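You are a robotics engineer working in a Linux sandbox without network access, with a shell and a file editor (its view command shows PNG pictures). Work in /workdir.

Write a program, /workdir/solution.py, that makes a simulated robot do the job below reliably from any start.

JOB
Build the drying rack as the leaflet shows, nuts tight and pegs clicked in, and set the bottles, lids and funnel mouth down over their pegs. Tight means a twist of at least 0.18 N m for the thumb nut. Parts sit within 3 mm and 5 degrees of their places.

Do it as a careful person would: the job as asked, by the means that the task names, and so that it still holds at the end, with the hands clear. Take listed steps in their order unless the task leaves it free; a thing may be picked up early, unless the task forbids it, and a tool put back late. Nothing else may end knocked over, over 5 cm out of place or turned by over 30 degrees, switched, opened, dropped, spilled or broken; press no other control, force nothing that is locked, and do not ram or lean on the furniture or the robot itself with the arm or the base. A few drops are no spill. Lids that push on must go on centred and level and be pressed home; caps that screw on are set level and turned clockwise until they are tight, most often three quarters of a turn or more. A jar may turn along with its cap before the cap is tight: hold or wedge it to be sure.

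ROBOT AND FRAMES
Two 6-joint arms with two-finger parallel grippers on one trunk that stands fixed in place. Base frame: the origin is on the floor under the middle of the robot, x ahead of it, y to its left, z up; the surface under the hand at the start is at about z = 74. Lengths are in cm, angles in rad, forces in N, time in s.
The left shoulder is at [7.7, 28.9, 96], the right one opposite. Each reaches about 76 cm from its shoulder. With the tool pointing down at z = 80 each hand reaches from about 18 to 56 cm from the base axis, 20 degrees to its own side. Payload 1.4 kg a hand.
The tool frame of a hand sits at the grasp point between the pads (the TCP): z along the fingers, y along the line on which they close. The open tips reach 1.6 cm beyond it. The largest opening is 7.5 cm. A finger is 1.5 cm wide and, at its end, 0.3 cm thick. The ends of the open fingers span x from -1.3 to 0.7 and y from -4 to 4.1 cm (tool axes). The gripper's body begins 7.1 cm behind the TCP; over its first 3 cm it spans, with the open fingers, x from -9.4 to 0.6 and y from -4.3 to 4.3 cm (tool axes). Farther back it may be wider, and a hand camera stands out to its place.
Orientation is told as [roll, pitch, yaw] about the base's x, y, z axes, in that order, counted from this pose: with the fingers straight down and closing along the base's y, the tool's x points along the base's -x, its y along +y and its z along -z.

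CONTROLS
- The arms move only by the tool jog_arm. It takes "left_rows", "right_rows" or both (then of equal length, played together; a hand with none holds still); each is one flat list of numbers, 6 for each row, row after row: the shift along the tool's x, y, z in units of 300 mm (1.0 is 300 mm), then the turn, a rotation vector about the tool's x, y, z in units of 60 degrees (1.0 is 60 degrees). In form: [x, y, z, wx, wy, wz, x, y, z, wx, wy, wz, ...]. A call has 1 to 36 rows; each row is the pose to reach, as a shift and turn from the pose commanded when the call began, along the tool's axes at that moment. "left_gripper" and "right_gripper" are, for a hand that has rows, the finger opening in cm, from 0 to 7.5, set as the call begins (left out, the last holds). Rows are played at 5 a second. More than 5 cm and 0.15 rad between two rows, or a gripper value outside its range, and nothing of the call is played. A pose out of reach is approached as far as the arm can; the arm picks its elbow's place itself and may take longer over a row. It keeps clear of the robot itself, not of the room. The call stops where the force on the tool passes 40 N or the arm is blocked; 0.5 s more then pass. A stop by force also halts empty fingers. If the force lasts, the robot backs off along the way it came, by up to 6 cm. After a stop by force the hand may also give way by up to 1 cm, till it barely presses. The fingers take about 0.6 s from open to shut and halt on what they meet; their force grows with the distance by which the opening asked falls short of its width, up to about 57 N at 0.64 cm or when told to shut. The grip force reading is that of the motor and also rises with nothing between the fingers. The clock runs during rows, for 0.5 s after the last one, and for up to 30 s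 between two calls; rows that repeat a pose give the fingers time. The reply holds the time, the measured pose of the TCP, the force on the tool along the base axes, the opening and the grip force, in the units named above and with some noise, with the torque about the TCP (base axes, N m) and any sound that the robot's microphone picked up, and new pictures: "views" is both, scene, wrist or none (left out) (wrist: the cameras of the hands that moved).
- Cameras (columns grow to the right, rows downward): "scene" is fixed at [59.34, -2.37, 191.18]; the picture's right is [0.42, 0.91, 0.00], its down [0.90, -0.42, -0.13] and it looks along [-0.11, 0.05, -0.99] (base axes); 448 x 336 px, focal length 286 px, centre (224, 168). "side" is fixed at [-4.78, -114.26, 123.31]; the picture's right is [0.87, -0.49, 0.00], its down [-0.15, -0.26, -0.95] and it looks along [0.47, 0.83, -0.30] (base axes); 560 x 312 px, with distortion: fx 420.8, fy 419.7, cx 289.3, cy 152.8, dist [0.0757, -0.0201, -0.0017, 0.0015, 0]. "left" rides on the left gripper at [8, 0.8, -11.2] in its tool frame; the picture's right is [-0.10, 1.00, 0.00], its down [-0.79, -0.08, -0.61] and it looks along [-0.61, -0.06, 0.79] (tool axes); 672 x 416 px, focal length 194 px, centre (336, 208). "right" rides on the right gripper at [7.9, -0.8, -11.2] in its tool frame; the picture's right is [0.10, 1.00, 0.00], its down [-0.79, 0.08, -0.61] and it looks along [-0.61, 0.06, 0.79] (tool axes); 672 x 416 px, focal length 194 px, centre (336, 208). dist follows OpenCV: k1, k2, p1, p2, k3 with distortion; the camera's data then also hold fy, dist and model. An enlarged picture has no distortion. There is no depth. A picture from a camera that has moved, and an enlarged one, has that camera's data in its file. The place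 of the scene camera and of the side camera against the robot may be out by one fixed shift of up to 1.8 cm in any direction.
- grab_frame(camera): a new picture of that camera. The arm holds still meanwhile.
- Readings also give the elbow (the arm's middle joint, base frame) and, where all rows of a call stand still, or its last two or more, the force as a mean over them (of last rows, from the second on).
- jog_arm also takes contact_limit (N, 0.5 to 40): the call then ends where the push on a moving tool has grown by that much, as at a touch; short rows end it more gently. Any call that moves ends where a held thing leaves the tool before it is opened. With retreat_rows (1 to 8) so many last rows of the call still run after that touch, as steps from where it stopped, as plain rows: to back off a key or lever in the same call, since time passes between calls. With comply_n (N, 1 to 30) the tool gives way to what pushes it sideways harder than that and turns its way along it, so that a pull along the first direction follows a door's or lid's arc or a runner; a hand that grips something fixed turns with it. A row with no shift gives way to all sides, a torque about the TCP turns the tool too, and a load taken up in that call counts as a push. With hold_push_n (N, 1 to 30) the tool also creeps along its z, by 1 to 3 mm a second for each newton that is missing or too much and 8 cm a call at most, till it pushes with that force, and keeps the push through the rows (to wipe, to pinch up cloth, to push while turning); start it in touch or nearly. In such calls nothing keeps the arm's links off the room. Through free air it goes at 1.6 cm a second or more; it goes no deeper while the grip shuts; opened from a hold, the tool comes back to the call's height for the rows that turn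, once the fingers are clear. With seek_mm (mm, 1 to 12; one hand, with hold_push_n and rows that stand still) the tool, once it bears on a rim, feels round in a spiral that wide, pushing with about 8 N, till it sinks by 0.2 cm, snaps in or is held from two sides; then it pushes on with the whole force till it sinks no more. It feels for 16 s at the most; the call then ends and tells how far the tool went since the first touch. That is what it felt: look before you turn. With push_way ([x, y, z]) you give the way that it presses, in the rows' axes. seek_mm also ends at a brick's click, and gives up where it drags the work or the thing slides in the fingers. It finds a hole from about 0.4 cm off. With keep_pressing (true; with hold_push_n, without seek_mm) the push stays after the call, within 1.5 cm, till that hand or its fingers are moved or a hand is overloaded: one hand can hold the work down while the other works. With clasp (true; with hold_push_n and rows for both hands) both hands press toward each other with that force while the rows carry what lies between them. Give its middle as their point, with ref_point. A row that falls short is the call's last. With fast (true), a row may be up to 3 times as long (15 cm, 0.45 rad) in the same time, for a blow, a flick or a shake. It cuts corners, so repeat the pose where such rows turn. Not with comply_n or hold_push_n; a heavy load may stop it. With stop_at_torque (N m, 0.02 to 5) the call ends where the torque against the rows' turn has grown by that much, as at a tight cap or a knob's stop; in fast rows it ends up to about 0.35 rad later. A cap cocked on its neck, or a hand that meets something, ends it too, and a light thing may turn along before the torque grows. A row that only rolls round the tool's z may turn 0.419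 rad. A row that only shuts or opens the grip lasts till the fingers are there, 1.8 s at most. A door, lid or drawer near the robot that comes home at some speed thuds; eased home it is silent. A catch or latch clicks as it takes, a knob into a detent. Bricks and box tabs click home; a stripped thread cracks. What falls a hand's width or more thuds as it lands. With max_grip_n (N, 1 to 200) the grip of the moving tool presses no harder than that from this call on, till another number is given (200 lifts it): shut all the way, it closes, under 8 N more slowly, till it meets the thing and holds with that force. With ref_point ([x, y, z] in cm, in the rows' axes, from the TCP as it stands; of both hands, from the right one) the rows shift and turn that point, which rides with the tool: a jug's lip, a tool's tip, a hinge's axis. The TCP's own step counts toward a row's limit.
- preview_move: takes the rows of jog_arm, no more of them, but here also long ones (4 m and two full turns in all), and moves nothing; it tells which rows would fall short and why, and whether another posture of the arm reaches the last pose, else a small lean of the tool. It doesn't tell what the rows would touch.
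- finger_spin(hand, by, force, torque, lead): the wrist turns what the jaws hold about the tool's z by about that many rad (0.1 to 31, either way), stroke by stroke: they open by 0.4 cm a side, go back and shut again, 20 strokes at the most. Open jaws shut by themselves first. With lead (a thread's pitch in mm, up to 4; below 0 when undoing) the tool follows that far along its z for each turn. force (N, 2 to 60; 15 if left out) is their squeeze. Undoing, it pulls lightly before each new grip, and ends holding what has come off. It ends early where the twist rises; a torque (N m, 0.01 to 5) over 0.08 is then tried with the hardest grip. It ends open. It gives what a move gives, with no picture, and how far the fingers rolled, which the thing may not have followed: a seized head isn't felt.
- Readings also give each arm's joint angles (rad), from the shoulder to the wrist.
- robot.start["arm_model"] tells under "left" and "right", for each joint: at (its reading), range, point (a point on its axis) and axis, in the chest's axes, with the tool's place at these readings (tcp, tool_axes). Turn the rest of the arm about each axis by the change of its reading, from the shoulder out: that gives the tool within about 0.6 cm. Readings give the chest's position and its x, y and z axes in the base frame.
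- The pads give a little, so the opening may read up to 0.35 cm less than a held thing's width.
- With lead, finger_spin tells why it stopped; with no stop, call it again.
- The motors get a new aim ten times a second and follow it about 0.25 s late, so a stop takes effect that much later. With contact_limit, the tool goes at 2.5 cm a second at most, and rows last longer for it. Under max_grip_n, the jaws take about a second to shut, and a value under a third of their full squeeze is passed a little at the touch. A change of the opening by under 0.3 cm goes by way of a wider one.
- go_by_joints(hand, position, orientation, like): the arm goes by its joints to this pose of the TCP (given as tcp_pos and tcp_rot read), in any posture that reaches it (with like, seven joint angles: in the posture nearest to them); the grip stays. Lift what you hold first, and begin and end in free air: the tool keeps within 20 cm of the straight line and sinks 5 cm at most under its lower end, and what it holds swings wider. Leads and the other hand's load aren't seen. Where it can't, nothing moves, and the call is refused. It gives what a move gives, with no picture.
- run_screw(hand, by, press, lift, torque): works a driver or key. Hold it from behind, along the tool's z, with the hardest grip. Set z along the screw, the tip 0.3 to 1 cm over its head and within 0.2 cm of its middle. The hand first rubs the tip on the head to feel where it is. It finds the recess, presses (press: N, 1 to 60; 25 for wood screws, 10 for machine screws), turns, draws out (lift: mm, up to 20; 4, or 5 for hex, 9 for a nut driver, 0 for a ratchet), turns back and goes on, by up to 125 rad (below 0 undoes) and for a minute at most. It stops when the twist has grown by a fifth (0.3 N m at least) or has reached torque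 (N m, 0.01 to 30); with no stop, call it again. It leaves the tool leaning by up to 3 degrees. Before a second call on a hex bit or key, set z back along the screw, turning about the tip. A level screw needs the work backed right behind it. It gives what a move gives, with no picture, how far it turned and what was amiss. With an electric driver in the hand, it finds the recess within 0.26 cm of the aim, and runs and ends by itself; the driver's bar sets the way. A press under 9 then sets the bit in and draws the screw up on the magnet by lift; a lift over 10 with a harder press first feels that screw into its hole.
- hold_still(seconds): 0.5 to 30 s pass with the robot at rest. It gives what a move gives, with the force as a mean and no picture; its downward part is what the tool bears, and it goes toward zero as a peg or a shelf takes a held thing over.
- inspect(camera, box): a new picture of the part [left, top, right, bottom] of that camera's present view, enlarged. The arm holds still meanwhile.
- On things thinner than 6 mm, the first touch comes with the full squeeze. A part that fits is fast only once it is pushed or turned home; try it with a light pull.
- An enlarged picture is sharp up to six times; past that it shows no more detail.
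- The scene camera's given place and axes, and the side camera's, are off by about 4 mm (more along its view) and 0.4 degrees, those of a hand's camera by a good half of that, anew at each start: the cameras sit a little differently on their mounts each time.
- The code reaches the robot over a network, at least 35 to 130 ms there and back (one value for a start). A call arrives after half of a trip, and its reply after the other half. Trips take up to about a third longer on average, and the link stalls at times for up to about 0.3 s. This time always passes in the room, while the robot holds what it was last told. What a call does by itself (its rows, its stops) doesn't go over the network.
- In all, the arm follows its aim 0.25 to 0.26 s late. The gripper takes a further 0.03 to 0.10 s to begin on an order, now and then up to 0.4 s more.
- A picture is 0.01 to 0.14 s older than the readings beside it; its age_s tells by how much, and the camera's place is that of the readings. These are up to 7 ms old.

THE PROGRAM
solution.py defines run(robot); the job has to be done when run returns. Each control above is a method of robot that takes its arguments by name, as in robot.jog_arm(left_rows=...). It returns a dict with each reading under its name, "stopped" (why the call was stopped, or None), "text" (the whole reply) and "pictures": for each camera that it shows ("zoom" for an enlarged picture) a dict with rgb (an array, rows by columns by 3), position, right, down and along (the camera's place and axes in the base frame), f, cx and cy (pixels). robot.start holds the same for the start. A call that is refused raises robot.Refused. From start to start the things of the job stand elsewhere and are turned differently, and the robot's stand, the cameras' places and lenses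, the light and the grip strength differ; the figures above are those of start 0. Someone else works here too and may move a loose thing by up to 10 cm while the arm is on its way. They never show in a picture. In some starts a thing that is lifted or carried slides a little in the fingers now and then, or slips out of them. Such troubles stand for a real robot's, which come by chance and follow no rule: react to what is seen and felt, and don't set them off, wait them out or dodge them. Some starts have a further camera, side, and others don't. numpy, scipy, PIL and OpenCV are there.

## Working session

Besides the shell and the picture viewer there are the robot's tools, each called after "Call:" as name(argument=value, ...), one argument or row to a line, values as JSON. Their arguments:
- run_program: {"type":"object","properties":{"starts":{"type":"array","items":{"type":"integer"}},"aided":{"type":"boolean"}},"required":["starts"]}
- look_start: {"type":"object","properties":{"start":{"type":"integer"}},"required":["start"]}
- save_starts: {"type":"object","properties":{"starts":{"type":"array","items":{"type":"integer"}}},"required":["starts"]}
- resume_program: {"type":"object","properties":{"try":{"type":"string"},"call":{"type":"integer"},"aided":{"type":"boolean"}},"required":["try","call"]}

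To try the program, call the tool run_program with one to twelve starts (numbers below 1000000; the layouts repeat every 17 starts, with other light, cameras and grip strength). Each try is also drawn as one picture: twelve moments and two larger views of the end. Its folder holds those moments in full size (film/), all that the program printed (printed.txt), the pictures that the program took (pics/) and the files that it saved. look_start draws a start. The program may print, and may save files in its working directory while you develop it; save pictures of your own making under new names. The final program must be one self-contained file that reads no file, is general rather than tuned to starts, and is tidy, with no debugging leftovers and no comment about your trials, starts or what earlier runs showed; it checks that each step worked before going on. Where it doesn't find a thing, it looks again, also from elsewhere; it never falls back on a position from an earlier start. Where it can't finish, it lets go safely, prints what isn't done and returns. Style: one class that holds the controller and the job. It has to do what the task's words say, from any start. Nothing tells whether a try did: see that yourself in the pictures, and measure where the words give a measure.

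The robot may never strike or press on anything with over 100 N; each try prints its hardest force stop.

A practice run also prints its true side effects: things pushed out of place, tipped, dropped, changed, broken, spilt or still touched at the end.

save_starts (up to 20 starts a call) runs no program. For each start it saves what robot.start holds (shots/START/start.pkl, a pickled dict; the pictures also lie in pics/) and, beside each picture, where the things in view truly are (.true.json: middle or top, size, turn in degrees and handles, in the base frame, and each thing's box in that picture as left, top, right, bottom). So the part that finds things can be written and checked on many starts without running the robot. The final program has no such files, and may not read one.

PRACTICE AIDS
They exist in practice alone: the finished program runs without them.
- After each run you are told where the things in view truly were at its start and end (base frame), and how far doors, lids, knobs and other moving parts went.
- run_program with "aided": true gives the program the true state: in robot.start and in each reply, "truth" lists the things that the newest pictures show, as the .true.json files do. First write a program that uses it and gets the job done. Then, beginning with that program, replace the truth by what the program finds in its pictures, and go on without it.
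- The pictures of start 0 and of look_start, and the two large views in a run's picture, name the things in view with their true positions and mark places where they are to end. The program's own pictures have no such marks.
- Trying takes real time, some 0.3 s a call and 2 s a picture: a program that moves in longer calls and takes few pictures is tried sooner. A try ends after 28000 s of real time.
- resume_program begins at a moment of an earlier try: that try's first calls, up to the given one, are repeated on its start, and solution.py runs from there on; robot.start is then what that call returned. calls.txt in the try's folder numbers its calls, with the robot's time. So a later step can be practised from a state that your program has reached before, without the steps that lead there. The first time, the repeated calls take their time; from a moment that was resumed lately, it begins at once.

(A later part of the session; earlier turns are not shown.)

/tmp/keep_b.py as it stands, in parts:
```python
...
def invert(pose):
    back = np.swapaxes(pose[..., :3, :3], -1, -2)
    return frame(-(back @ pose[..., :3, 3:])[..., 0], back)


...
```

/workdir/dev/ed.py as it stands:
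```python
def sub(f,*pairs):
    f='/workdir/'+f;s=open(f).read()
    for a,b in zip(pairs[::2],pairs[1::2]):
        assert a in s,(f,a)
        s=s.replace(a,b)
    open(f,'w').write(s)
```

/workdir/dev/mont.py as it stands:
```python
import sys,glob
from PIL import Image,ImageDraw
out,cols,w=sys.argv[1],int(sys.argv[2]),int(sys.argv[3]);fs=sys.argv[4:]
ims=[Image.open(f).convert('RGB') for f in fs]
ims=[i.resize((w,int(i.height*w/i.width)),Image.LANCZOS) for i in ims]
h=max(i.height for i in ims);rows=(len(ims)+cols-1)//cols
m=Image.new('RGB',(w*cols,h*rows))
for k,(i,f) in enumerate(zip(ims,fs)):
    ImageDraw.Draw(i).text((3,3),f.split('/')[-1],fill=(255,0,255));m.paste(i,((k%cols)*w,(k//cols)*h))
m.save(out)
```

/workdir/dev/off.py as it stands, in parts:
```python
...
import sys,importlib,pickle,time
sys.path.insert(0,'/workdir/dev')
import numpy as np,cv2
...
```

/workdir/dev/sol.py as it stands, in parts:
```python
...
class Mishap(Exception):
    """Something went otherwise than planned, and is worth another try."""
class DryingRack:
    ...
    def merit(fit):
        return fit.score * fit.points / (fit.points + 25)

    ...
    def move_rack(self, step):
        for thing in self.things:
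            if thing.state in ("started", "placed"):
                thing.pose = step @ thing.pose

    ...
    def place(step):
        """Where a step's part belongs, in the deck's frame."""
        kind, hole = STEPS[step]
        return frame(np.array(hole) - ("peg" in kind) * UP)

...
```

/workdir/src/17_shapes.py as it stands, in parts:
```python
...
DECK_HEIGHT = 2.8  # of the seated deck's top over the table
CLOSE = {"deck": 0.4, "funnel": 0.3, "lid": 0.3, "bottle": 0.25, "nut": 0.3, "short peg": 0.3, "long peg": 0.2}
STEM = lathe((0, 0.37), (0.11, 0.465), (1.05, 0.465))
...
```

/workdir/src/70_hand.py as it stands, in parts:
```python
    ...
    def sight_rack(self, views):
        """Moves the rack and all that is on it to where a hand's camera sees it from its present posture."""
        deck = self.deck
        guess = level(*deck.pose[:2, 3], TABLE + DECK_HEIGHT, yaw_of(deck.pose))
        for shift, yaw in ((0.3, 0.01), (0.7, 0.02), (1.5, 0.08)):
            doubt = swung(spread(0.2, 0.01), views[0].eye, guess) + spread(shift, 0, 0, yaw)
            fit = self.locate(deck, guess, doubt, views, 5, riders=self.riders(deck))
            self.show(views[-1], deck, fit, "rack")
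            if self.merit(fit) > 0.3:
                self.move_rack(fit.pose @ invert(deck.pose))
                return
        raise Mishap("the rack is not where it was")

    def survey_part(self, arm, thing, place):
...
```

```bash
cd /workdir; cat src/40_vision.py; cat src/55_survey.py
```

```text
    # ------------------------------------------------------------------ fitting shapes to pictures

    def eye(self, view):
        """The pose of the camera that took a picture: its axes are right, down and along."""
        if view.arm is None:
            return nudged(view.told, self.scene_error)
        tool = self.footing(view.arm) @ self.forward(view.arm.name, view.joints + view.arm.offsets)
        return tool @ nudged(np.eye(4), view.arm.mount) @ view.arm.camera

    def keep(self, picture, arm=None):
        """A picture, with what is needed to tell later from where it was taken."""
        axes = Rotation.from_matrix(np.c_[picture["right"], picture["down"], picture["along"]]).as_matrix()
        view = Record(arm=arm, told=frame(picture["position"], axes), focal=picture["f"], rgb=picture["rgb"],
                      centre=np.array([picture["cx"], picture["cy"]]), size=np.array(picture["rgb"].shape[1::-1]))
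        if arm is not None:
            view.joints = self.true_joints(arm, arm.joints) - arm.offsets
        view.eye = self.eye(view)
        view.hands = [piece for other in self.arms.values() if arm is None or arm is other
                      for piece in self.hand_pieces(invert(view.eye) @ self.tool(other), other.gap)]
        return view

    def look(self, arm=None, points=None, box=None):
        """A new picture from a hand's camera or the scene camera, enlarged round the points or to a box."""
        name = "scene" if arm is None else arm.name
        lens = self.lenses[name]
        if points is not None:
            if arm is not None:
                lens.joints = self.true_joints(arm, arm.joints) - arm.offsets
            lens.eye = self.eye(lens)
            pixels = np.clip(self.project(lens, points)[0], 0, lens.size)
            half = lens.size / 2 * np.clip((np.ptp(pixels, axis=0) / lens.size).max(), 0.2, 1)
            middle = np.clip((pixels.min(0) + pixels.max(0)) / 2, half, lens.size - half)
            box = np.r_[middle - half, middle + half].round() if half[0] < 0.45 * lens.size[0] else None
        for _ in range(4):
            if box is None:
                view = self.keep(self.read(self.robot.grab_frame(camera=name))["pictures"][name], arm)
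            else:
                view = self.keep(self.read(self.robot.inspect(camera=name, box=[int(edge) for edge in box]))["pictures"]["zoom"], arm)
            if arm is None:
                break
            before, arm.lens_place = arm.lens_place, carry(invert(self.forward(name, arm.joints)), view.told[:3, 3])
            if np.linalg.norm(arm.lens_place - before) < 0.17:
                break
            self.log("unsteady", arm.lens_place - before)
            self.read(self.robot.hold_still(seconds=0.6))
        return view

    @staticmethod
    def project(view, points):
        """The pixels at which points appear, and their depths."""
        local = (points - view.eye[:3, 3]) @ view.eye[:3, :3]
        return view.focal * local[..., :2] / np.maximum(local[..., 2:], 1e-3) + view.centre, local[..., 2]

    @staticmethod
    def rays(view, pixels):
        flat = (np.asarray(pixels, float) - view.centre) / view.focal
        return unit(np.concatenate([flat, np.ones(flat.shape[:-1] + (1,))], -1)) @ view.eye[:3, :3].T

    def on_plane(self, view, pixels, height):
        """Where the rays through pixels come to a height."""
        rays, origin = self.rays(view, pixels), view.eye[:3, 3]
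        return origin + rays * ((height - origin[2]) / np.minimum(rays[..., 2:], -1e-3))

    @staticmethod
    def hides(piece, pose, origin, points, margin=0.0, short=0.08):
        """Which sight lines from origin to the points run into a piece more than this short of them."""
        origin, ways = (origin - pose[:3, 3]) @ pose[:3, :3], (points - origin) @ pose[:3, :3]
        way = piece.middle - origin
        hidden = (ways @ way) ** 2 > (way @ way - (piece.radius + 2 * margin) ** 2) * (ways ** 2).sum(1)
        if hidden.any():
            slopes = ways[hidden] @ piece.planes[:, :3].T + 1e-12
            shares = (margin - piece.planes[:, 3] - piece.planes[:, :3] @ origin) / slopes
            enter, leave = np.where(slopes < 0, shares, 0).max(1), np.where(slopes > 0, shares, np.inf).min(1)
            hidden[hidden] = (enter < leave) & ((1 - enter) * np.linalg.norm(ways[hidden], axis=1) > short)
        return hidden

    @staticmethod
    def hand_pieces(tool, gap):
        """The pieces of a hand with their poses."""
        fingers = [tool @ frame([0, side * gap / 2, 0], np.diag([1, side, 1])) for side in (1, -1)]
        return list(itertools.product(FINGER, fingers)) + [(PALM, tool), (WRIST, tool)]

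    def covered(self, view, points, thing=None):
        """Which points are out of a picture, or behind the hand or another known thing."""
        pixels, depths = self.project(view, points)
        hidden = (depths < 2) | (pixels < 4).any(1) | (pixels > view.size - 4).any(1)
        origin, pieces = view.eye[:3, 3], []
        if hidden.all():
            return hidden
        sights = unit(points[~hidden] - origin)
        for other in self.things:
            if other is not thing and other.pose is not None:
                form = SHAPES[other.kind]
                way = other.pose[:3, :3] @ form.middle + other.pose[:3, 3] - origin
                if (sights @ way).max() ** 2 > way @ way - form.bound ** 2:
                    pieces += [(piece, other.pose, 0.0) for piece in form.pieces]
        pieces += [(piece, view.eye @ pose, 0.1 if view.arm else 0.8) for piece, pose in view.hands]
        for piece, pose, margin in pieces:
            if not hidden.all():
                hidden[~hidden] = self.hides(piece, pose, origin, points[~hidden], margin, 0.45)
        return hidden

    def outline(self, form, pose, view, count=110):
        """Points on the outline of a shape and on its holes, the outward way at each, and its tint."""
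        origin = carry(invert(pose), view.eye[:3, 3])
        edges, normals = [], []
        for piece in form.pieces:
            facing = (piece.planes[:, :3] @ origin + piece.planes[:, 3] > 0)[piece.sides]
            rim = facing[:, 0] != facing[:, 1]
            edges.append(piece.edges[rim])
            normals.append(piece.planes[piece.sides[rim], :3].sum(1))
        edges, normals = np.vstack(edges), np.vstack(normals)
        runs = edges[:, 1] - edges[:, 0]
        marks = np.r_[0, np.cumsum(np.linalg.norm(runs, axis=1))]
        share, index = np.modf(np.interp((np.arange(count) + 0.5) / count * marks[-1], marks, np.arange(len(marks))))
        index = index.astype(int)
        points = edges[index, 0] + share[:, None] * runs[index]
        outward = unit(np.cross(runs[index], points - origin))
        outward *= np.sign((outward * normals[index]).sum(1))[:, None]
        free = points[:, 2] > form.crisp_above
        for piece in form.pieces:
            free &= ~self.hides(piece, np.eye(4), origin, points + 0.03 * outward, short=-np.inf)
        points, outward = points[free], outward[free]
        tints = np.tile(form.tint, (len(points), 1))
        if len(form.holes) and origin[2] > form.holes[0, 2]:
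            ring = circle(14 if len(form.holes) > 1 else 24)
            rims = (form.holes[:, None, :3] + form.holes[:, None, 3:] * ring).reshape(-1, 3)
            spokes = np.tile(ring, (len(form.holes), 1))
            inward = unit(np.cross(np.cross(UP, spokes), rims - origin))
            inward *= -np.sign((inward * spokes).sum(1))[:, None]
            free = np.all([~self.hides(piece, np.eye(4), origin, rims + 0.03 * UP) for piece in form.pieces], 0)
            points, outward = np.vstack([points, rims[free]]), np.vstack([outward, inward[free]])
            tints = np.vstack([tints, np.ones((free.sum(), 3))])
        return carry(pose, points), outward @ pose[:3, :3].T, tints

    @staticmethod
    def sample(view, pixels, step):
        """The colours at pixels, blurred to suit this step between them."""
        places = (pixels - 0.5).reshape(len(pixels), -1, 2)
        low = np.clip(places.min((0, 1)) - 2 * step - 2, 0, view.size - 2).astype(int)
        high = np.clip(places.max((0, 1)) + 2 * step + 3, low + 2, view.size).astype(int)
        patch = cv2.GaussianBlur(view.rgb[low[1]:high[1], low[0]:high[0]].astype(np.float32), (0, 0), 0.6 * step)
        colours = cv2.remap(patch, (places - low).astype(np.float32), None, cv2.INTER_CUBIC, None, cv2.BORDER_REPLICATE)
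        return np.maximum(colours, 0).reshape(pixels.shape[:-1] + (3,))

    def probe(self, thing, pose, pivot, view, doubt, slack, lenient):
        """Looks across a thing's outline as far as its pose is in doubt.

        Gives for each point how it moves across with the pivot, and how much each place across looks
        like the thing's edge, both in steps that suit the doubt.
        """
        points, outward, tints = self.outline(SHAPES[thing.kind], pose, view)
        shown = ~self.covered(view, points, thing)
        if shown.sum() < 6:
            return None
        points, outward, tints = points[shown], outward[shown], tints[shown]
        pixels = self.project(view, points)[0]
        tangents = unit(self.project(view, points + 1e-3 * np.cross(outward, unit(points - view.eye[:3, 3])))[0] - pixels)
        moved = self.project(view, points + 1e-3 * outward)[0] - pixels
        normals = unit(moved - (moved * tangents).sum(1, keepdims=True) * tangents)
        gains = (moved * normals).sum(1, keepdims=True) * 1e3 * outward
        slopes = np.hstack([gains, np.cross(points - pivot[:3, 3], gains)])
        spreads = np.sqrt(((slopes @ doubt) * slopes).sum(1))
        step = max(0.75, np.sort(spreads)[len(spreads) * 4 // 5] / 6, slack * np.linalg.norm(gains, axis=1).mean())
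        across, beside = np.arange(-18, 19)[:, None, None] * step, np.array([-1.3, 0, 1.3])[:, None] * step
        strips = self.sample(view, pixels[:, None, None] + across * normals[:, None, None] + beside * tangents[:, None, None], step)
        slant, strips = np.linalg.norm(strips[:, 4:-4, 2] - strips[:, 4:-4, 0], axis=2), strips.mean(2)
        contrast = np.linalg.norm(strips[:, 4:-2] - strips[:, 2:-4], axis=2)
        logs = np.log(strips + 12)
        fitting = np.clip(((logs[:, :-6] - logs[:, 6:]) * tints[:, None]).sum(2), 0, 1)
        pale = np.clip(1.6 - 4 * np.ptp(logs[:, :-6], axis=2), 0, 1) * np.clip(strips[:, :-6].mean(2) / 30 - 2, 0, 1)
        fitting = np.maximum(np.where(tints.any(1, keepdims=True), fitting, pale), lenient)
        faint = 14 - lenient * np.clip(9 - 0.06 * strips[:, 4:-4].mean(2), 0, 9)
        before, middle, after = contrast[:, :-2], contrast[:, 1:-1], contrast[:, 2:]
        scores = ((middle > before) & (middle >= after)) * middle ** 2 / (middle ** 2 + faint ** 2 + slant ** 2) * fitting[:, 1:-1]
        places = np.arange(-14, 15) + 0.5 * (after - before) / np.maximum(2 * middle - before - after, 1e-6)
        return Record(slopes=slopes / step, spreads=spreads / step, scores=scores, step=step,
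                      places=np.where(scores > 0, places, 0), points=points, pixels=pixels, normals=normals)

    def locate(self, thing, guess, doubt, views, rounds=4, slack=0.025, lenient=0.0, riders=()):
        """Fits a thing's pose, with what rides on it, to pictures. Doubt is the covariance of the guess, as a step of nudged.

        Gives the pose, what the pictures alone tell of it (an inverse covariance), the share of the
        outline that lies on fitting edges, and the number of outline points in sight.
        """
        pose, prior, search = guess, invert(doubt), doubt
        members = [(thing, np.eye(4))] + [(rider, invert(thing.pose) @ rider.pose) for rider in riders]
        for count in range(rounds):
            probes = list(filter(None, (self.probe(member, pose @ place, pose, view, search, slack, lenient)
                                        for view in views for member, place in members)))
            if not probes:
                return Record(pose=guess, told=np.zeros((6, 6)), score=0.0, points=0)
            slopes, scores, places = (np.vstack([getattr(probe, name) for probe in probes])
                                      for name in ("slopes", "scores", "places"))
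            rows, gone = np.arange(len(scores)), difference(pose, guess)
            step = np.zeros(6)
            if count < rounds - 1:
                smooth = np.pad(cv2.GaussianBlur(scores, (9, 1), 1.3) * 3.2, ((0, 0), (1, 1)))
                few = rows[::1 + len(rows) // 200]
                for narrowing in (1.0, 0.3):
                    steps = step + narrowing * DICE @ np.linalg.cholesky(search).T
                    columns = np.clip(steps @ slopes[few].T + 15.5, 0, 30).astype(int)
                    merit = smooth.take(few * 31 + columns).mean(1)
                    step = steps[np.argmax(merit - 0.012 * (((gone + steps) @ prior) * (gone + steps)).sum(1))]
            for width in (2.0, 1.3, 0.9, 0.9):
                misses = places - (slopes @ step)[:, None]
                likely = scores * np.exp(-0.5 * (misses / width) ** 2)
                best = likely.argmax(1)
                weights = likely[rows, best]
                told = slopes.T @ (slopes * weights[:, None])
                step = step + np.linalg.solve(told + prior, slopes.T @ (weights * misses[rows, best]) - prior @ (gone + step))
            pose = nudged(pose, step)
            search = invert(told / 150 + invert(search) * 1.5)
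        return Record(pose=pose, told=told, score=weights.mean(), points=len(rows), probes=probes, misses=misses[rows, best],
                      weights=weights)

    # ------------------------------------------------------------------ looking the table over

    def scene_pictures(self, middle):
        """Enlarged pictures of the scene camera that cover the table round a point."""
        corners = np.array(list(itertools.product((-15, 15), (-15, 15), (0,))))
        return [self.look(None, middle + [x, y, 0] + corners) for x, y in itertools.product((-12, 14), (-42, -14, 14, 42))]

    def hand_pictures(self, arm):
        """A wide picture of a hand's camera, and two enlarged ones of the half that the hand leaves free."""
        return [self.look(arm)] + [self.look(arm, box=[left, 20, left + 336, 228]) for left in (15, 321)]

    def tour(self, arm, middle):
        """The pictures that a hand takes at its stations, which differ a little from round to round."""
        side, groups = SIDE[arm.name], []
        for ahead, beside, height, yaw, tilt in np.array(STATIONS) + (0, 1, -1)[self.rounds % 3] * np.array([2, 4, 0, 25, 0]):
            place = [max(middle[0] + ahead, 26), middle[1] + side * beside, height]
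            tools = frame(place, turn(side * yaw * DEG * UP) @ turn(np.arange(tilt, 50, 5)[:, None] * [0, -DEG, 0]) @ FINGERS_DOWN)
            joints, room = self.inverse(arm.name, tools)
            if (room > 0.08).any():
                self.follow(arm, [joints[room > 0.08][0]], grip=7.5, rest=4)
                groups.append(self.hand_pictures(arm))
        self.park(arm)
        return groups

    def find_leaflet(self, views, overview):
        """The leaflet, known by the plan that is printed on it. It stands somewhere behind the pan."""
        plan, fits = Record(kind="plan", pose=None), []
        green = cv2.GaussianBlur(overview[0] @ SHAPES["deck"].tint.astype(np.float32), (0, 0), 10)
        behind = GRID - self.pan.pose[:2, 3]
        for row, column in peaks(green * (behind[..., 0] > 12) * (np.abs(behind[..., 1]) < 30), 16, 3, 0.1):
            place = np.r_[GRID[row, column], TABLE]
            shown = self.best_views(views, place + [-1, 0, 4], 5)
            fits += [self.locate(plan, level(*(place + [back, 10.2, 0])), spread(1.8, 1e-3, 1e-3, 0.12), shown, 6, 0.1)
                     for back in (-3, -7)]
        fit = max(fits, key=self.merit, default=None)
        self.log("leaflet", np.array([self.merit(one) for one in fits]), fit and fit.pose[:3, 3] - self.pan.pose[:3, 3])
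        if fit is not None and self.merit(fit) > 0.22:
            self.things.append(Record(kind="leaflet", state="fixed", pose=fit.pose))
        else:
            self.things.append(Record(kind="leaflet", state="fixed", pose=level(*(self.pan.pose[:3, 3] + [16, 0, 0]))))

    def look_round(self, middle):
        """Pictures of the table round a point, in groups by the camera's pose."""
        groups = [[self.look()] + self.scene_pictures(middle)]
        for arm in self.arms.values():
            groups += self.tour(arm, middle)
        self.rounds += 1
        return groups

    def search(self, kind, groups, height, least=0.38):
        """The pose of the pan, the deck or the block in the first group of pictures that shows it well, or in the best."""
        best = Record(score=0.0, points=0)
        for group in groups:
            if self.merit(best) < PLAIN:
                best = max([best, *self.landmark_fits(kind, group, height)], key=self.merit)
        self.log("search", kind, self.merit(best))
        return level(*best.pose[:2, 3], height, yaw_of(best.pose)) if self.merit(best) > least else None

    def survey(self):
        """Calibrates the arms and the cameras, and finds everything on the table."""
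        for arm in self.arms.values():
            self.follow(arm, [PARKED * [SIDE[arm.name], 1, 1, 1, 1, 1]], grip=0.3)
        self.things = self.things[:1]
        pose = self.search("pan", [[self.look()]], TABLE, PLAIN)
        if pose is None:
            pose = self.search("pan", self.look_round(np.array([45, 0, TABLE])), TABLE)
        if pose is None:
            raise Mishap("the pan was not found")
        self.pan = Record(kind="pan", state="placed", pose=pose)
        self.things.append(self.pan)
        groups = self.look_round(pose[:3, 3])
        views = sum(groups, [])
        for arm in self.arms.values():
            self.sight_fingertips(arm, [view for view in views if view.arm is arm])
        for view in views:
            view.eye = self.eye(view)
        deck, block = (Record(kind=kind, state="loose", pose=self.search(kind, groups, LANDMARK_HEIGHTS[kind])) for kind in TRAYS)
        if deck.pose is None:
            raise Mishap("the deck was not found")
        self.things += [thing for thing in (deck, block) if thing.pose is not None]
        for shift, spin in ((1.0, 2.5 * DEG), (0.3, 0.4 * DEG)):
            sightings = [one for group in groups for one in self.sight_landmarks(
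                group[:1] if shift == 1 and group[0].arm else group, *((shift, spin) if group[0].arm else (0.3, 0.003)))]
            misses = self.calibrate(sightings)
            self.log("calibrated", len(sightings), np.sqrt((misses ** 2).mean()), [np.degrees(arm.offsets) for arm in self.arms.values()])
            for view in views:
                view.eye = self.eye(view)
        self.things += [Record(kind=thing.kind + " tray", state="fixed",
                               pose=level(*carry(thing.pose, TRAYS[thing.kind])[:2], TABLE, yaw_of(thing.pose)))
                        for thing in self.things if thing.kind in TRAYS]
        self.things += [Record(kind="stud", state="placed", pose=self.pan.pose @ frame(hole)) for hole in STUD_HOLES]
        self.find_leaflet(views, self.overview([view for group in groups for view in group[1:]], TABLE + 1.3))
        self.views = views
        self.find_all_parts(views)
        self.deck = deck
        self.save("survey")

    def move_rack(self, step):
        for thing in self.things:
            if thing.state in ("started", "placed"):
                thing.pose = step @ thing.pose

    def riders(self, thing):
        """What is fast to the seated deck, and so shows where it is."""
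        return [other for other in self.things if thing is self.deck and thing.state == other.state == "placed"
                and other.kind in ("pan", "long peg", "short peg")]

    def find_again(self, thing, groups):
        """The pose of the pan, the deck or the block, where it was or elsewhere. A loose one may have landed askew."""
        views = [view for group in groups for view in (group[:1] if group[0].arm else group[1:])]
        loose, fits = thing.state == "loose", []
        fit = self.locate(thing, thing.pose, spread(0.5, 0.002, 0.05, 0.02), views, 5, 0.07, riders=self.riders(thing))
        self.log("again", thing.kind, self.merit(fit), difference(fit.pose, thing.pose))
        if self.merit(fit) > (PLAIN if loose else 0.22):
            return fit.pose
        things, self.things = self.things, [other for other in self.things if other.state == "fixed"]
        pose, self.things = self.search(thing.kind, groups, LANDMARK_HEIGHTS[thing.kind] if loose else thing.pose[2, 3]), things
        if pose is not None and not loose:
            return pose @ level(0, 0, 0, np.pi * (pose[0, 1] * thing.pose[0, 1] < 0))
        if pose is not None:
            fits = [self.locate(thing, raised(pose, rise), spread(0.4, 0.03, 0.6, 0.02), views, 6, 0.07) for rise in (0, 1.5, 3)]
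        fit = max([fit] + fits, key=self.merit)
        if self.merit(fit) < 0.22 and thing.kind != "block":
            raise Mishap(f"the {thing.kind} was not found")
        return fit.pose

    def still_there(self, thing, views):
        """Whether a part is about where it was last known to be. One that has left its seat counts as loose."""
        shown = self.best_views(views, carry(thing.pose, BULGES[thing.kind] * UP), 5, thing)
        fit = self.locate(thing, thing.pose, spread(0.3, 0.04), shown, 4, 0.07)
        step = difference(fit.pose, thing.pose)
        self.log("still there", thing.kind, thing.state, self.merit(fit), fit.points, step * [1, 1, 1, 57, 57, 57])
        if thing.state == "placed":
            if fit.points < 100 or (self.merit(fit) > 0.5 * SURE[thing.kind] and np.abs(step * [1, 1, 1, 5, 5, 0]).max() < 0.7):
                return True
        thing.state = "loose"
        self.refit(thing, fit.pose)
        return self.merit(fit) - self.distrust(thing) > 0.9 * SURE[thing.kind]

    def take_stock(self, step):
        """Looks the table over again, and finds anew all that is not fast on the rack."""
        groups = self.look_round(self.pan.pose[:3, 3])
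        views = sum(groups, [])
        base = self.deck if self.deck.state == "placed" else self.pan
        self.move_rack(self.find_again(base, groups) @ invert(base.pose))
        for thing in self.things:
            if thing.kind in TRAYS and thing.state == "loose":
                thing.pose = self.find_again(thing, groups)
        for thing in [thing for thing in self.things if thing.kind in COVERS or (thing.kind in COUNTS and thing.state == "loose")]:
            if not self.still_there(thing, views):
                self.things = [other for other in self.things if other is not thing]
        if step and self.missing(STEPS[step][0]):  # it may have dropped into its place
            thing = Record(kind=STEPS[step][0], state="loose", pose=raised(self.deck.pose @ self.place(step), 0.2))
            known = [other.pose for other in self.things if other.kind == thing.kind]
            if all(np.linalg.norm((pose - thing.pose)[:2, 3]) > 2 for pose in known) and self.still_there(thing, views):
                self.things.append(thing)
        self.views = views
        self.find_all_parts(views)
        self.save(f"stock{self.rounds}")
```

```bash
cd /workdir; grep -n -A6 "def merit" src/*.py; cat dev/ed.py; for s in 40 41 47; do grep -h "rack deck" runs/045_start$s/out.txt | awk '{print $0}' | grep -E "score 0\.(0|1|2)" | cut -c1-150; done; cat runs/04[45]*/out.txt | grep "rack deck" | awk '{for(i=1;i<=NF;i++) if($i=="score") print int($(i+1)*20)/20}' | sort -n | uniq -c
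```

```text
src/50_find.py:63:    def merit(fit):
src/50_find.py-64-        return fit.score * fit.points / (fit.points + 25)
src/50_find.py-65-
src/50_find.py-66-    @staticmethod
src/50_find.py-67-    def flipped(kind, pose):
src/50_find.py-68-        """A part end for end in the same place."""
src/50_find.py-69-        return pose @ frame(SHAPES[kind].length * UP, turn([np.pi, 0, 0]))
def sub(f,*pairs):
    f='/workdir/'+f;s=open(f).read()
    for a,b in zip(pairs[::2],pairs[1::2]):
        assert a in s,(f,a)
        s=s.replace(a,b)
    open(f,'w').write(s)
[182s #121] (15) rack deck score 0.29 186 moved [-0.09 0.02 -0.03 -0.16 0.09 0.07]
[182s #121] (16) rack deck score 0.29 186 moved [-0.1 0.02 -0.02 -0.16 0.1 0.08]
[182s #121] (17) rack deck score 0.29 186 moved [-0.1 0.02 -0.02 -0.16 0.1 0.08]
[1470s #788] (141) rack deck score 0.27 393 moved [-0.05 -0.11 0.04 0.11 0.02 -0.06]
[1470s #788] (142) rack deck score 0.27 393 moved [-0.05 -0.11 0.04 0.11 0.02 -0.06]
[1470s #788] (143) rack deck score 0.27 393 moved [-0.05 -0.11 0.04 0.11 0.02 -0.06]
[1464s #782] (114) rack deck score 0.27 402 moved [-0.21 -0.16 -0.06 0.41 -0.11 -1.3 ]
[1464s #782] (115) rack deck score 0.28 396 moved [-0.28 -0.21 -0.03 0.29 -0.03 -1.78]
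[1464s #782] (116) rack deck score 0.28 435 moved [ 0.1 -0.03 0.09 -0.39 -0.1 1.62]
[1603s #879] (124) rack deck score 0.24 346 moved [-0.15 -0.14 0.11 -0.38 -0.41 -1.1 ]
[1603s #879] (125) rack deck score 0.23 347 moved [-0.15 -0.13 0.06 -0.25 -0.09 -0.99]
[1603s #879] (126) rack deck score 0.29 330 moved [-0.17 -0.05 0.04 -0.26 -0.99 -2.8 ]
      8 0
      4 0.05
      7 0.1
      7 0.15
      5 0.2
     10 0.25
      1 0.3
      2 0.35
     10 0.4
     26 0.45
     60 0.5
     74 0.55
     83 0.6
     96 0.65
     63 0.7
     46 0.75
     27 0.8
     27 0.85
      1 0.9
```

```bash
cd /workdir; grep -h "rack deck" runs/045_start41/out.txt | grep -E "score 0\.(0|1|2)" | cut -c1-120; python3 dev/mont.py /tmp/m.png 2 672 runs/045_start40/dbg/015.jpg runs/045_start41/dbg/141.jpg runs/045_start47/dbg/114.jpg runs/045_start47/dbg/124.jpg
```

```text
[1470s #788] (141) rack deck score 0.27 393 moved [-0.05 -0.11 0.04 0.11 0.02 -0.06]
[1470s #788] (142) rack deck score 0.27 393 moved [-0.05 -0.11 0.04 0.11 0.02 -0.06]
[1470s #788] (143) rack deck score 0.27 393 moved [-0.05 -0.11 0.04 0.11 0.02 -0.06]
```

View /tmp/m.png

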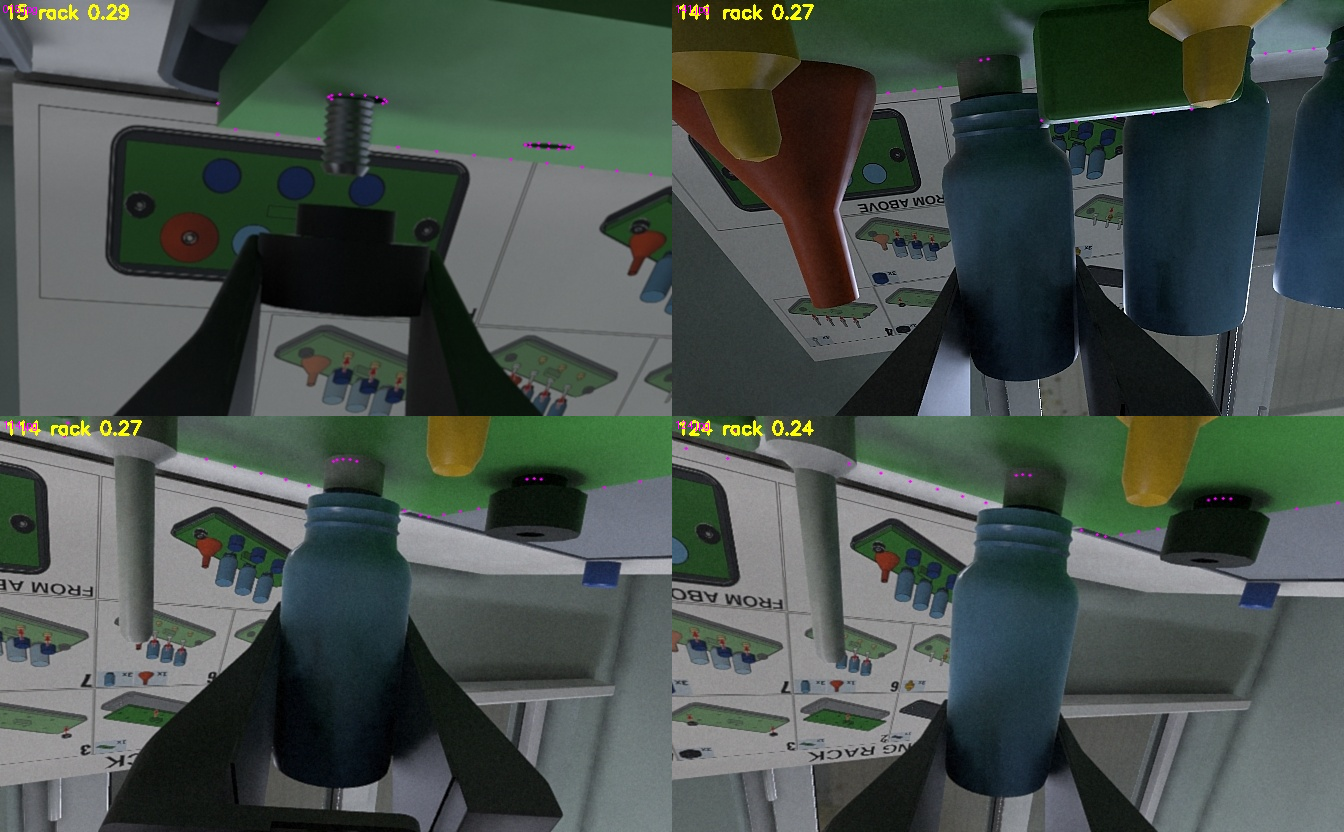

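```bash
cd /workdir; cat > /tmp/e1.py <<'EOF'
import sys; sys.path.insert(0,'/workdir/dev')
from ed import sub
sub('src/70_hand.py','''        """Moves the rack and all that is on it to where a hand's camera sees it from its present posture."""
        deck = self.deck
''','''        """Moves the rack and all that is on it to where a hand's camera sees it. A poor view only confirms its place."""
        deck, merits = self.deck, []
''','''            if self.merit(fit) > 0.3:
                self.move_rack(fit.pose @ invert(deck.pose))
                return
        raise Mishap("the rack is not where it was")
''','''            merits.append(self.merit(fit))
            if merits[-1] > 0.3:
                self.move_rack(fit.pose @ invert(deck.pose))
                return
        if merits[0] < 0.21:
            raise Mishap("the rack is not where it was")
''')
sub('src/17_shapes.py','"nut": 0.3, "short peg": 0.3, "long peg": 0.2}','"nut": 0.3, "short peg": 0.27, "long peg": 0.2}')
EOF
python3 /tmp/e1.py && dev/build.sh dev/dbg.py && rm -rf /tmp/src_048 && cp -r src /tmp/src_048
```

```text
(no output)
```

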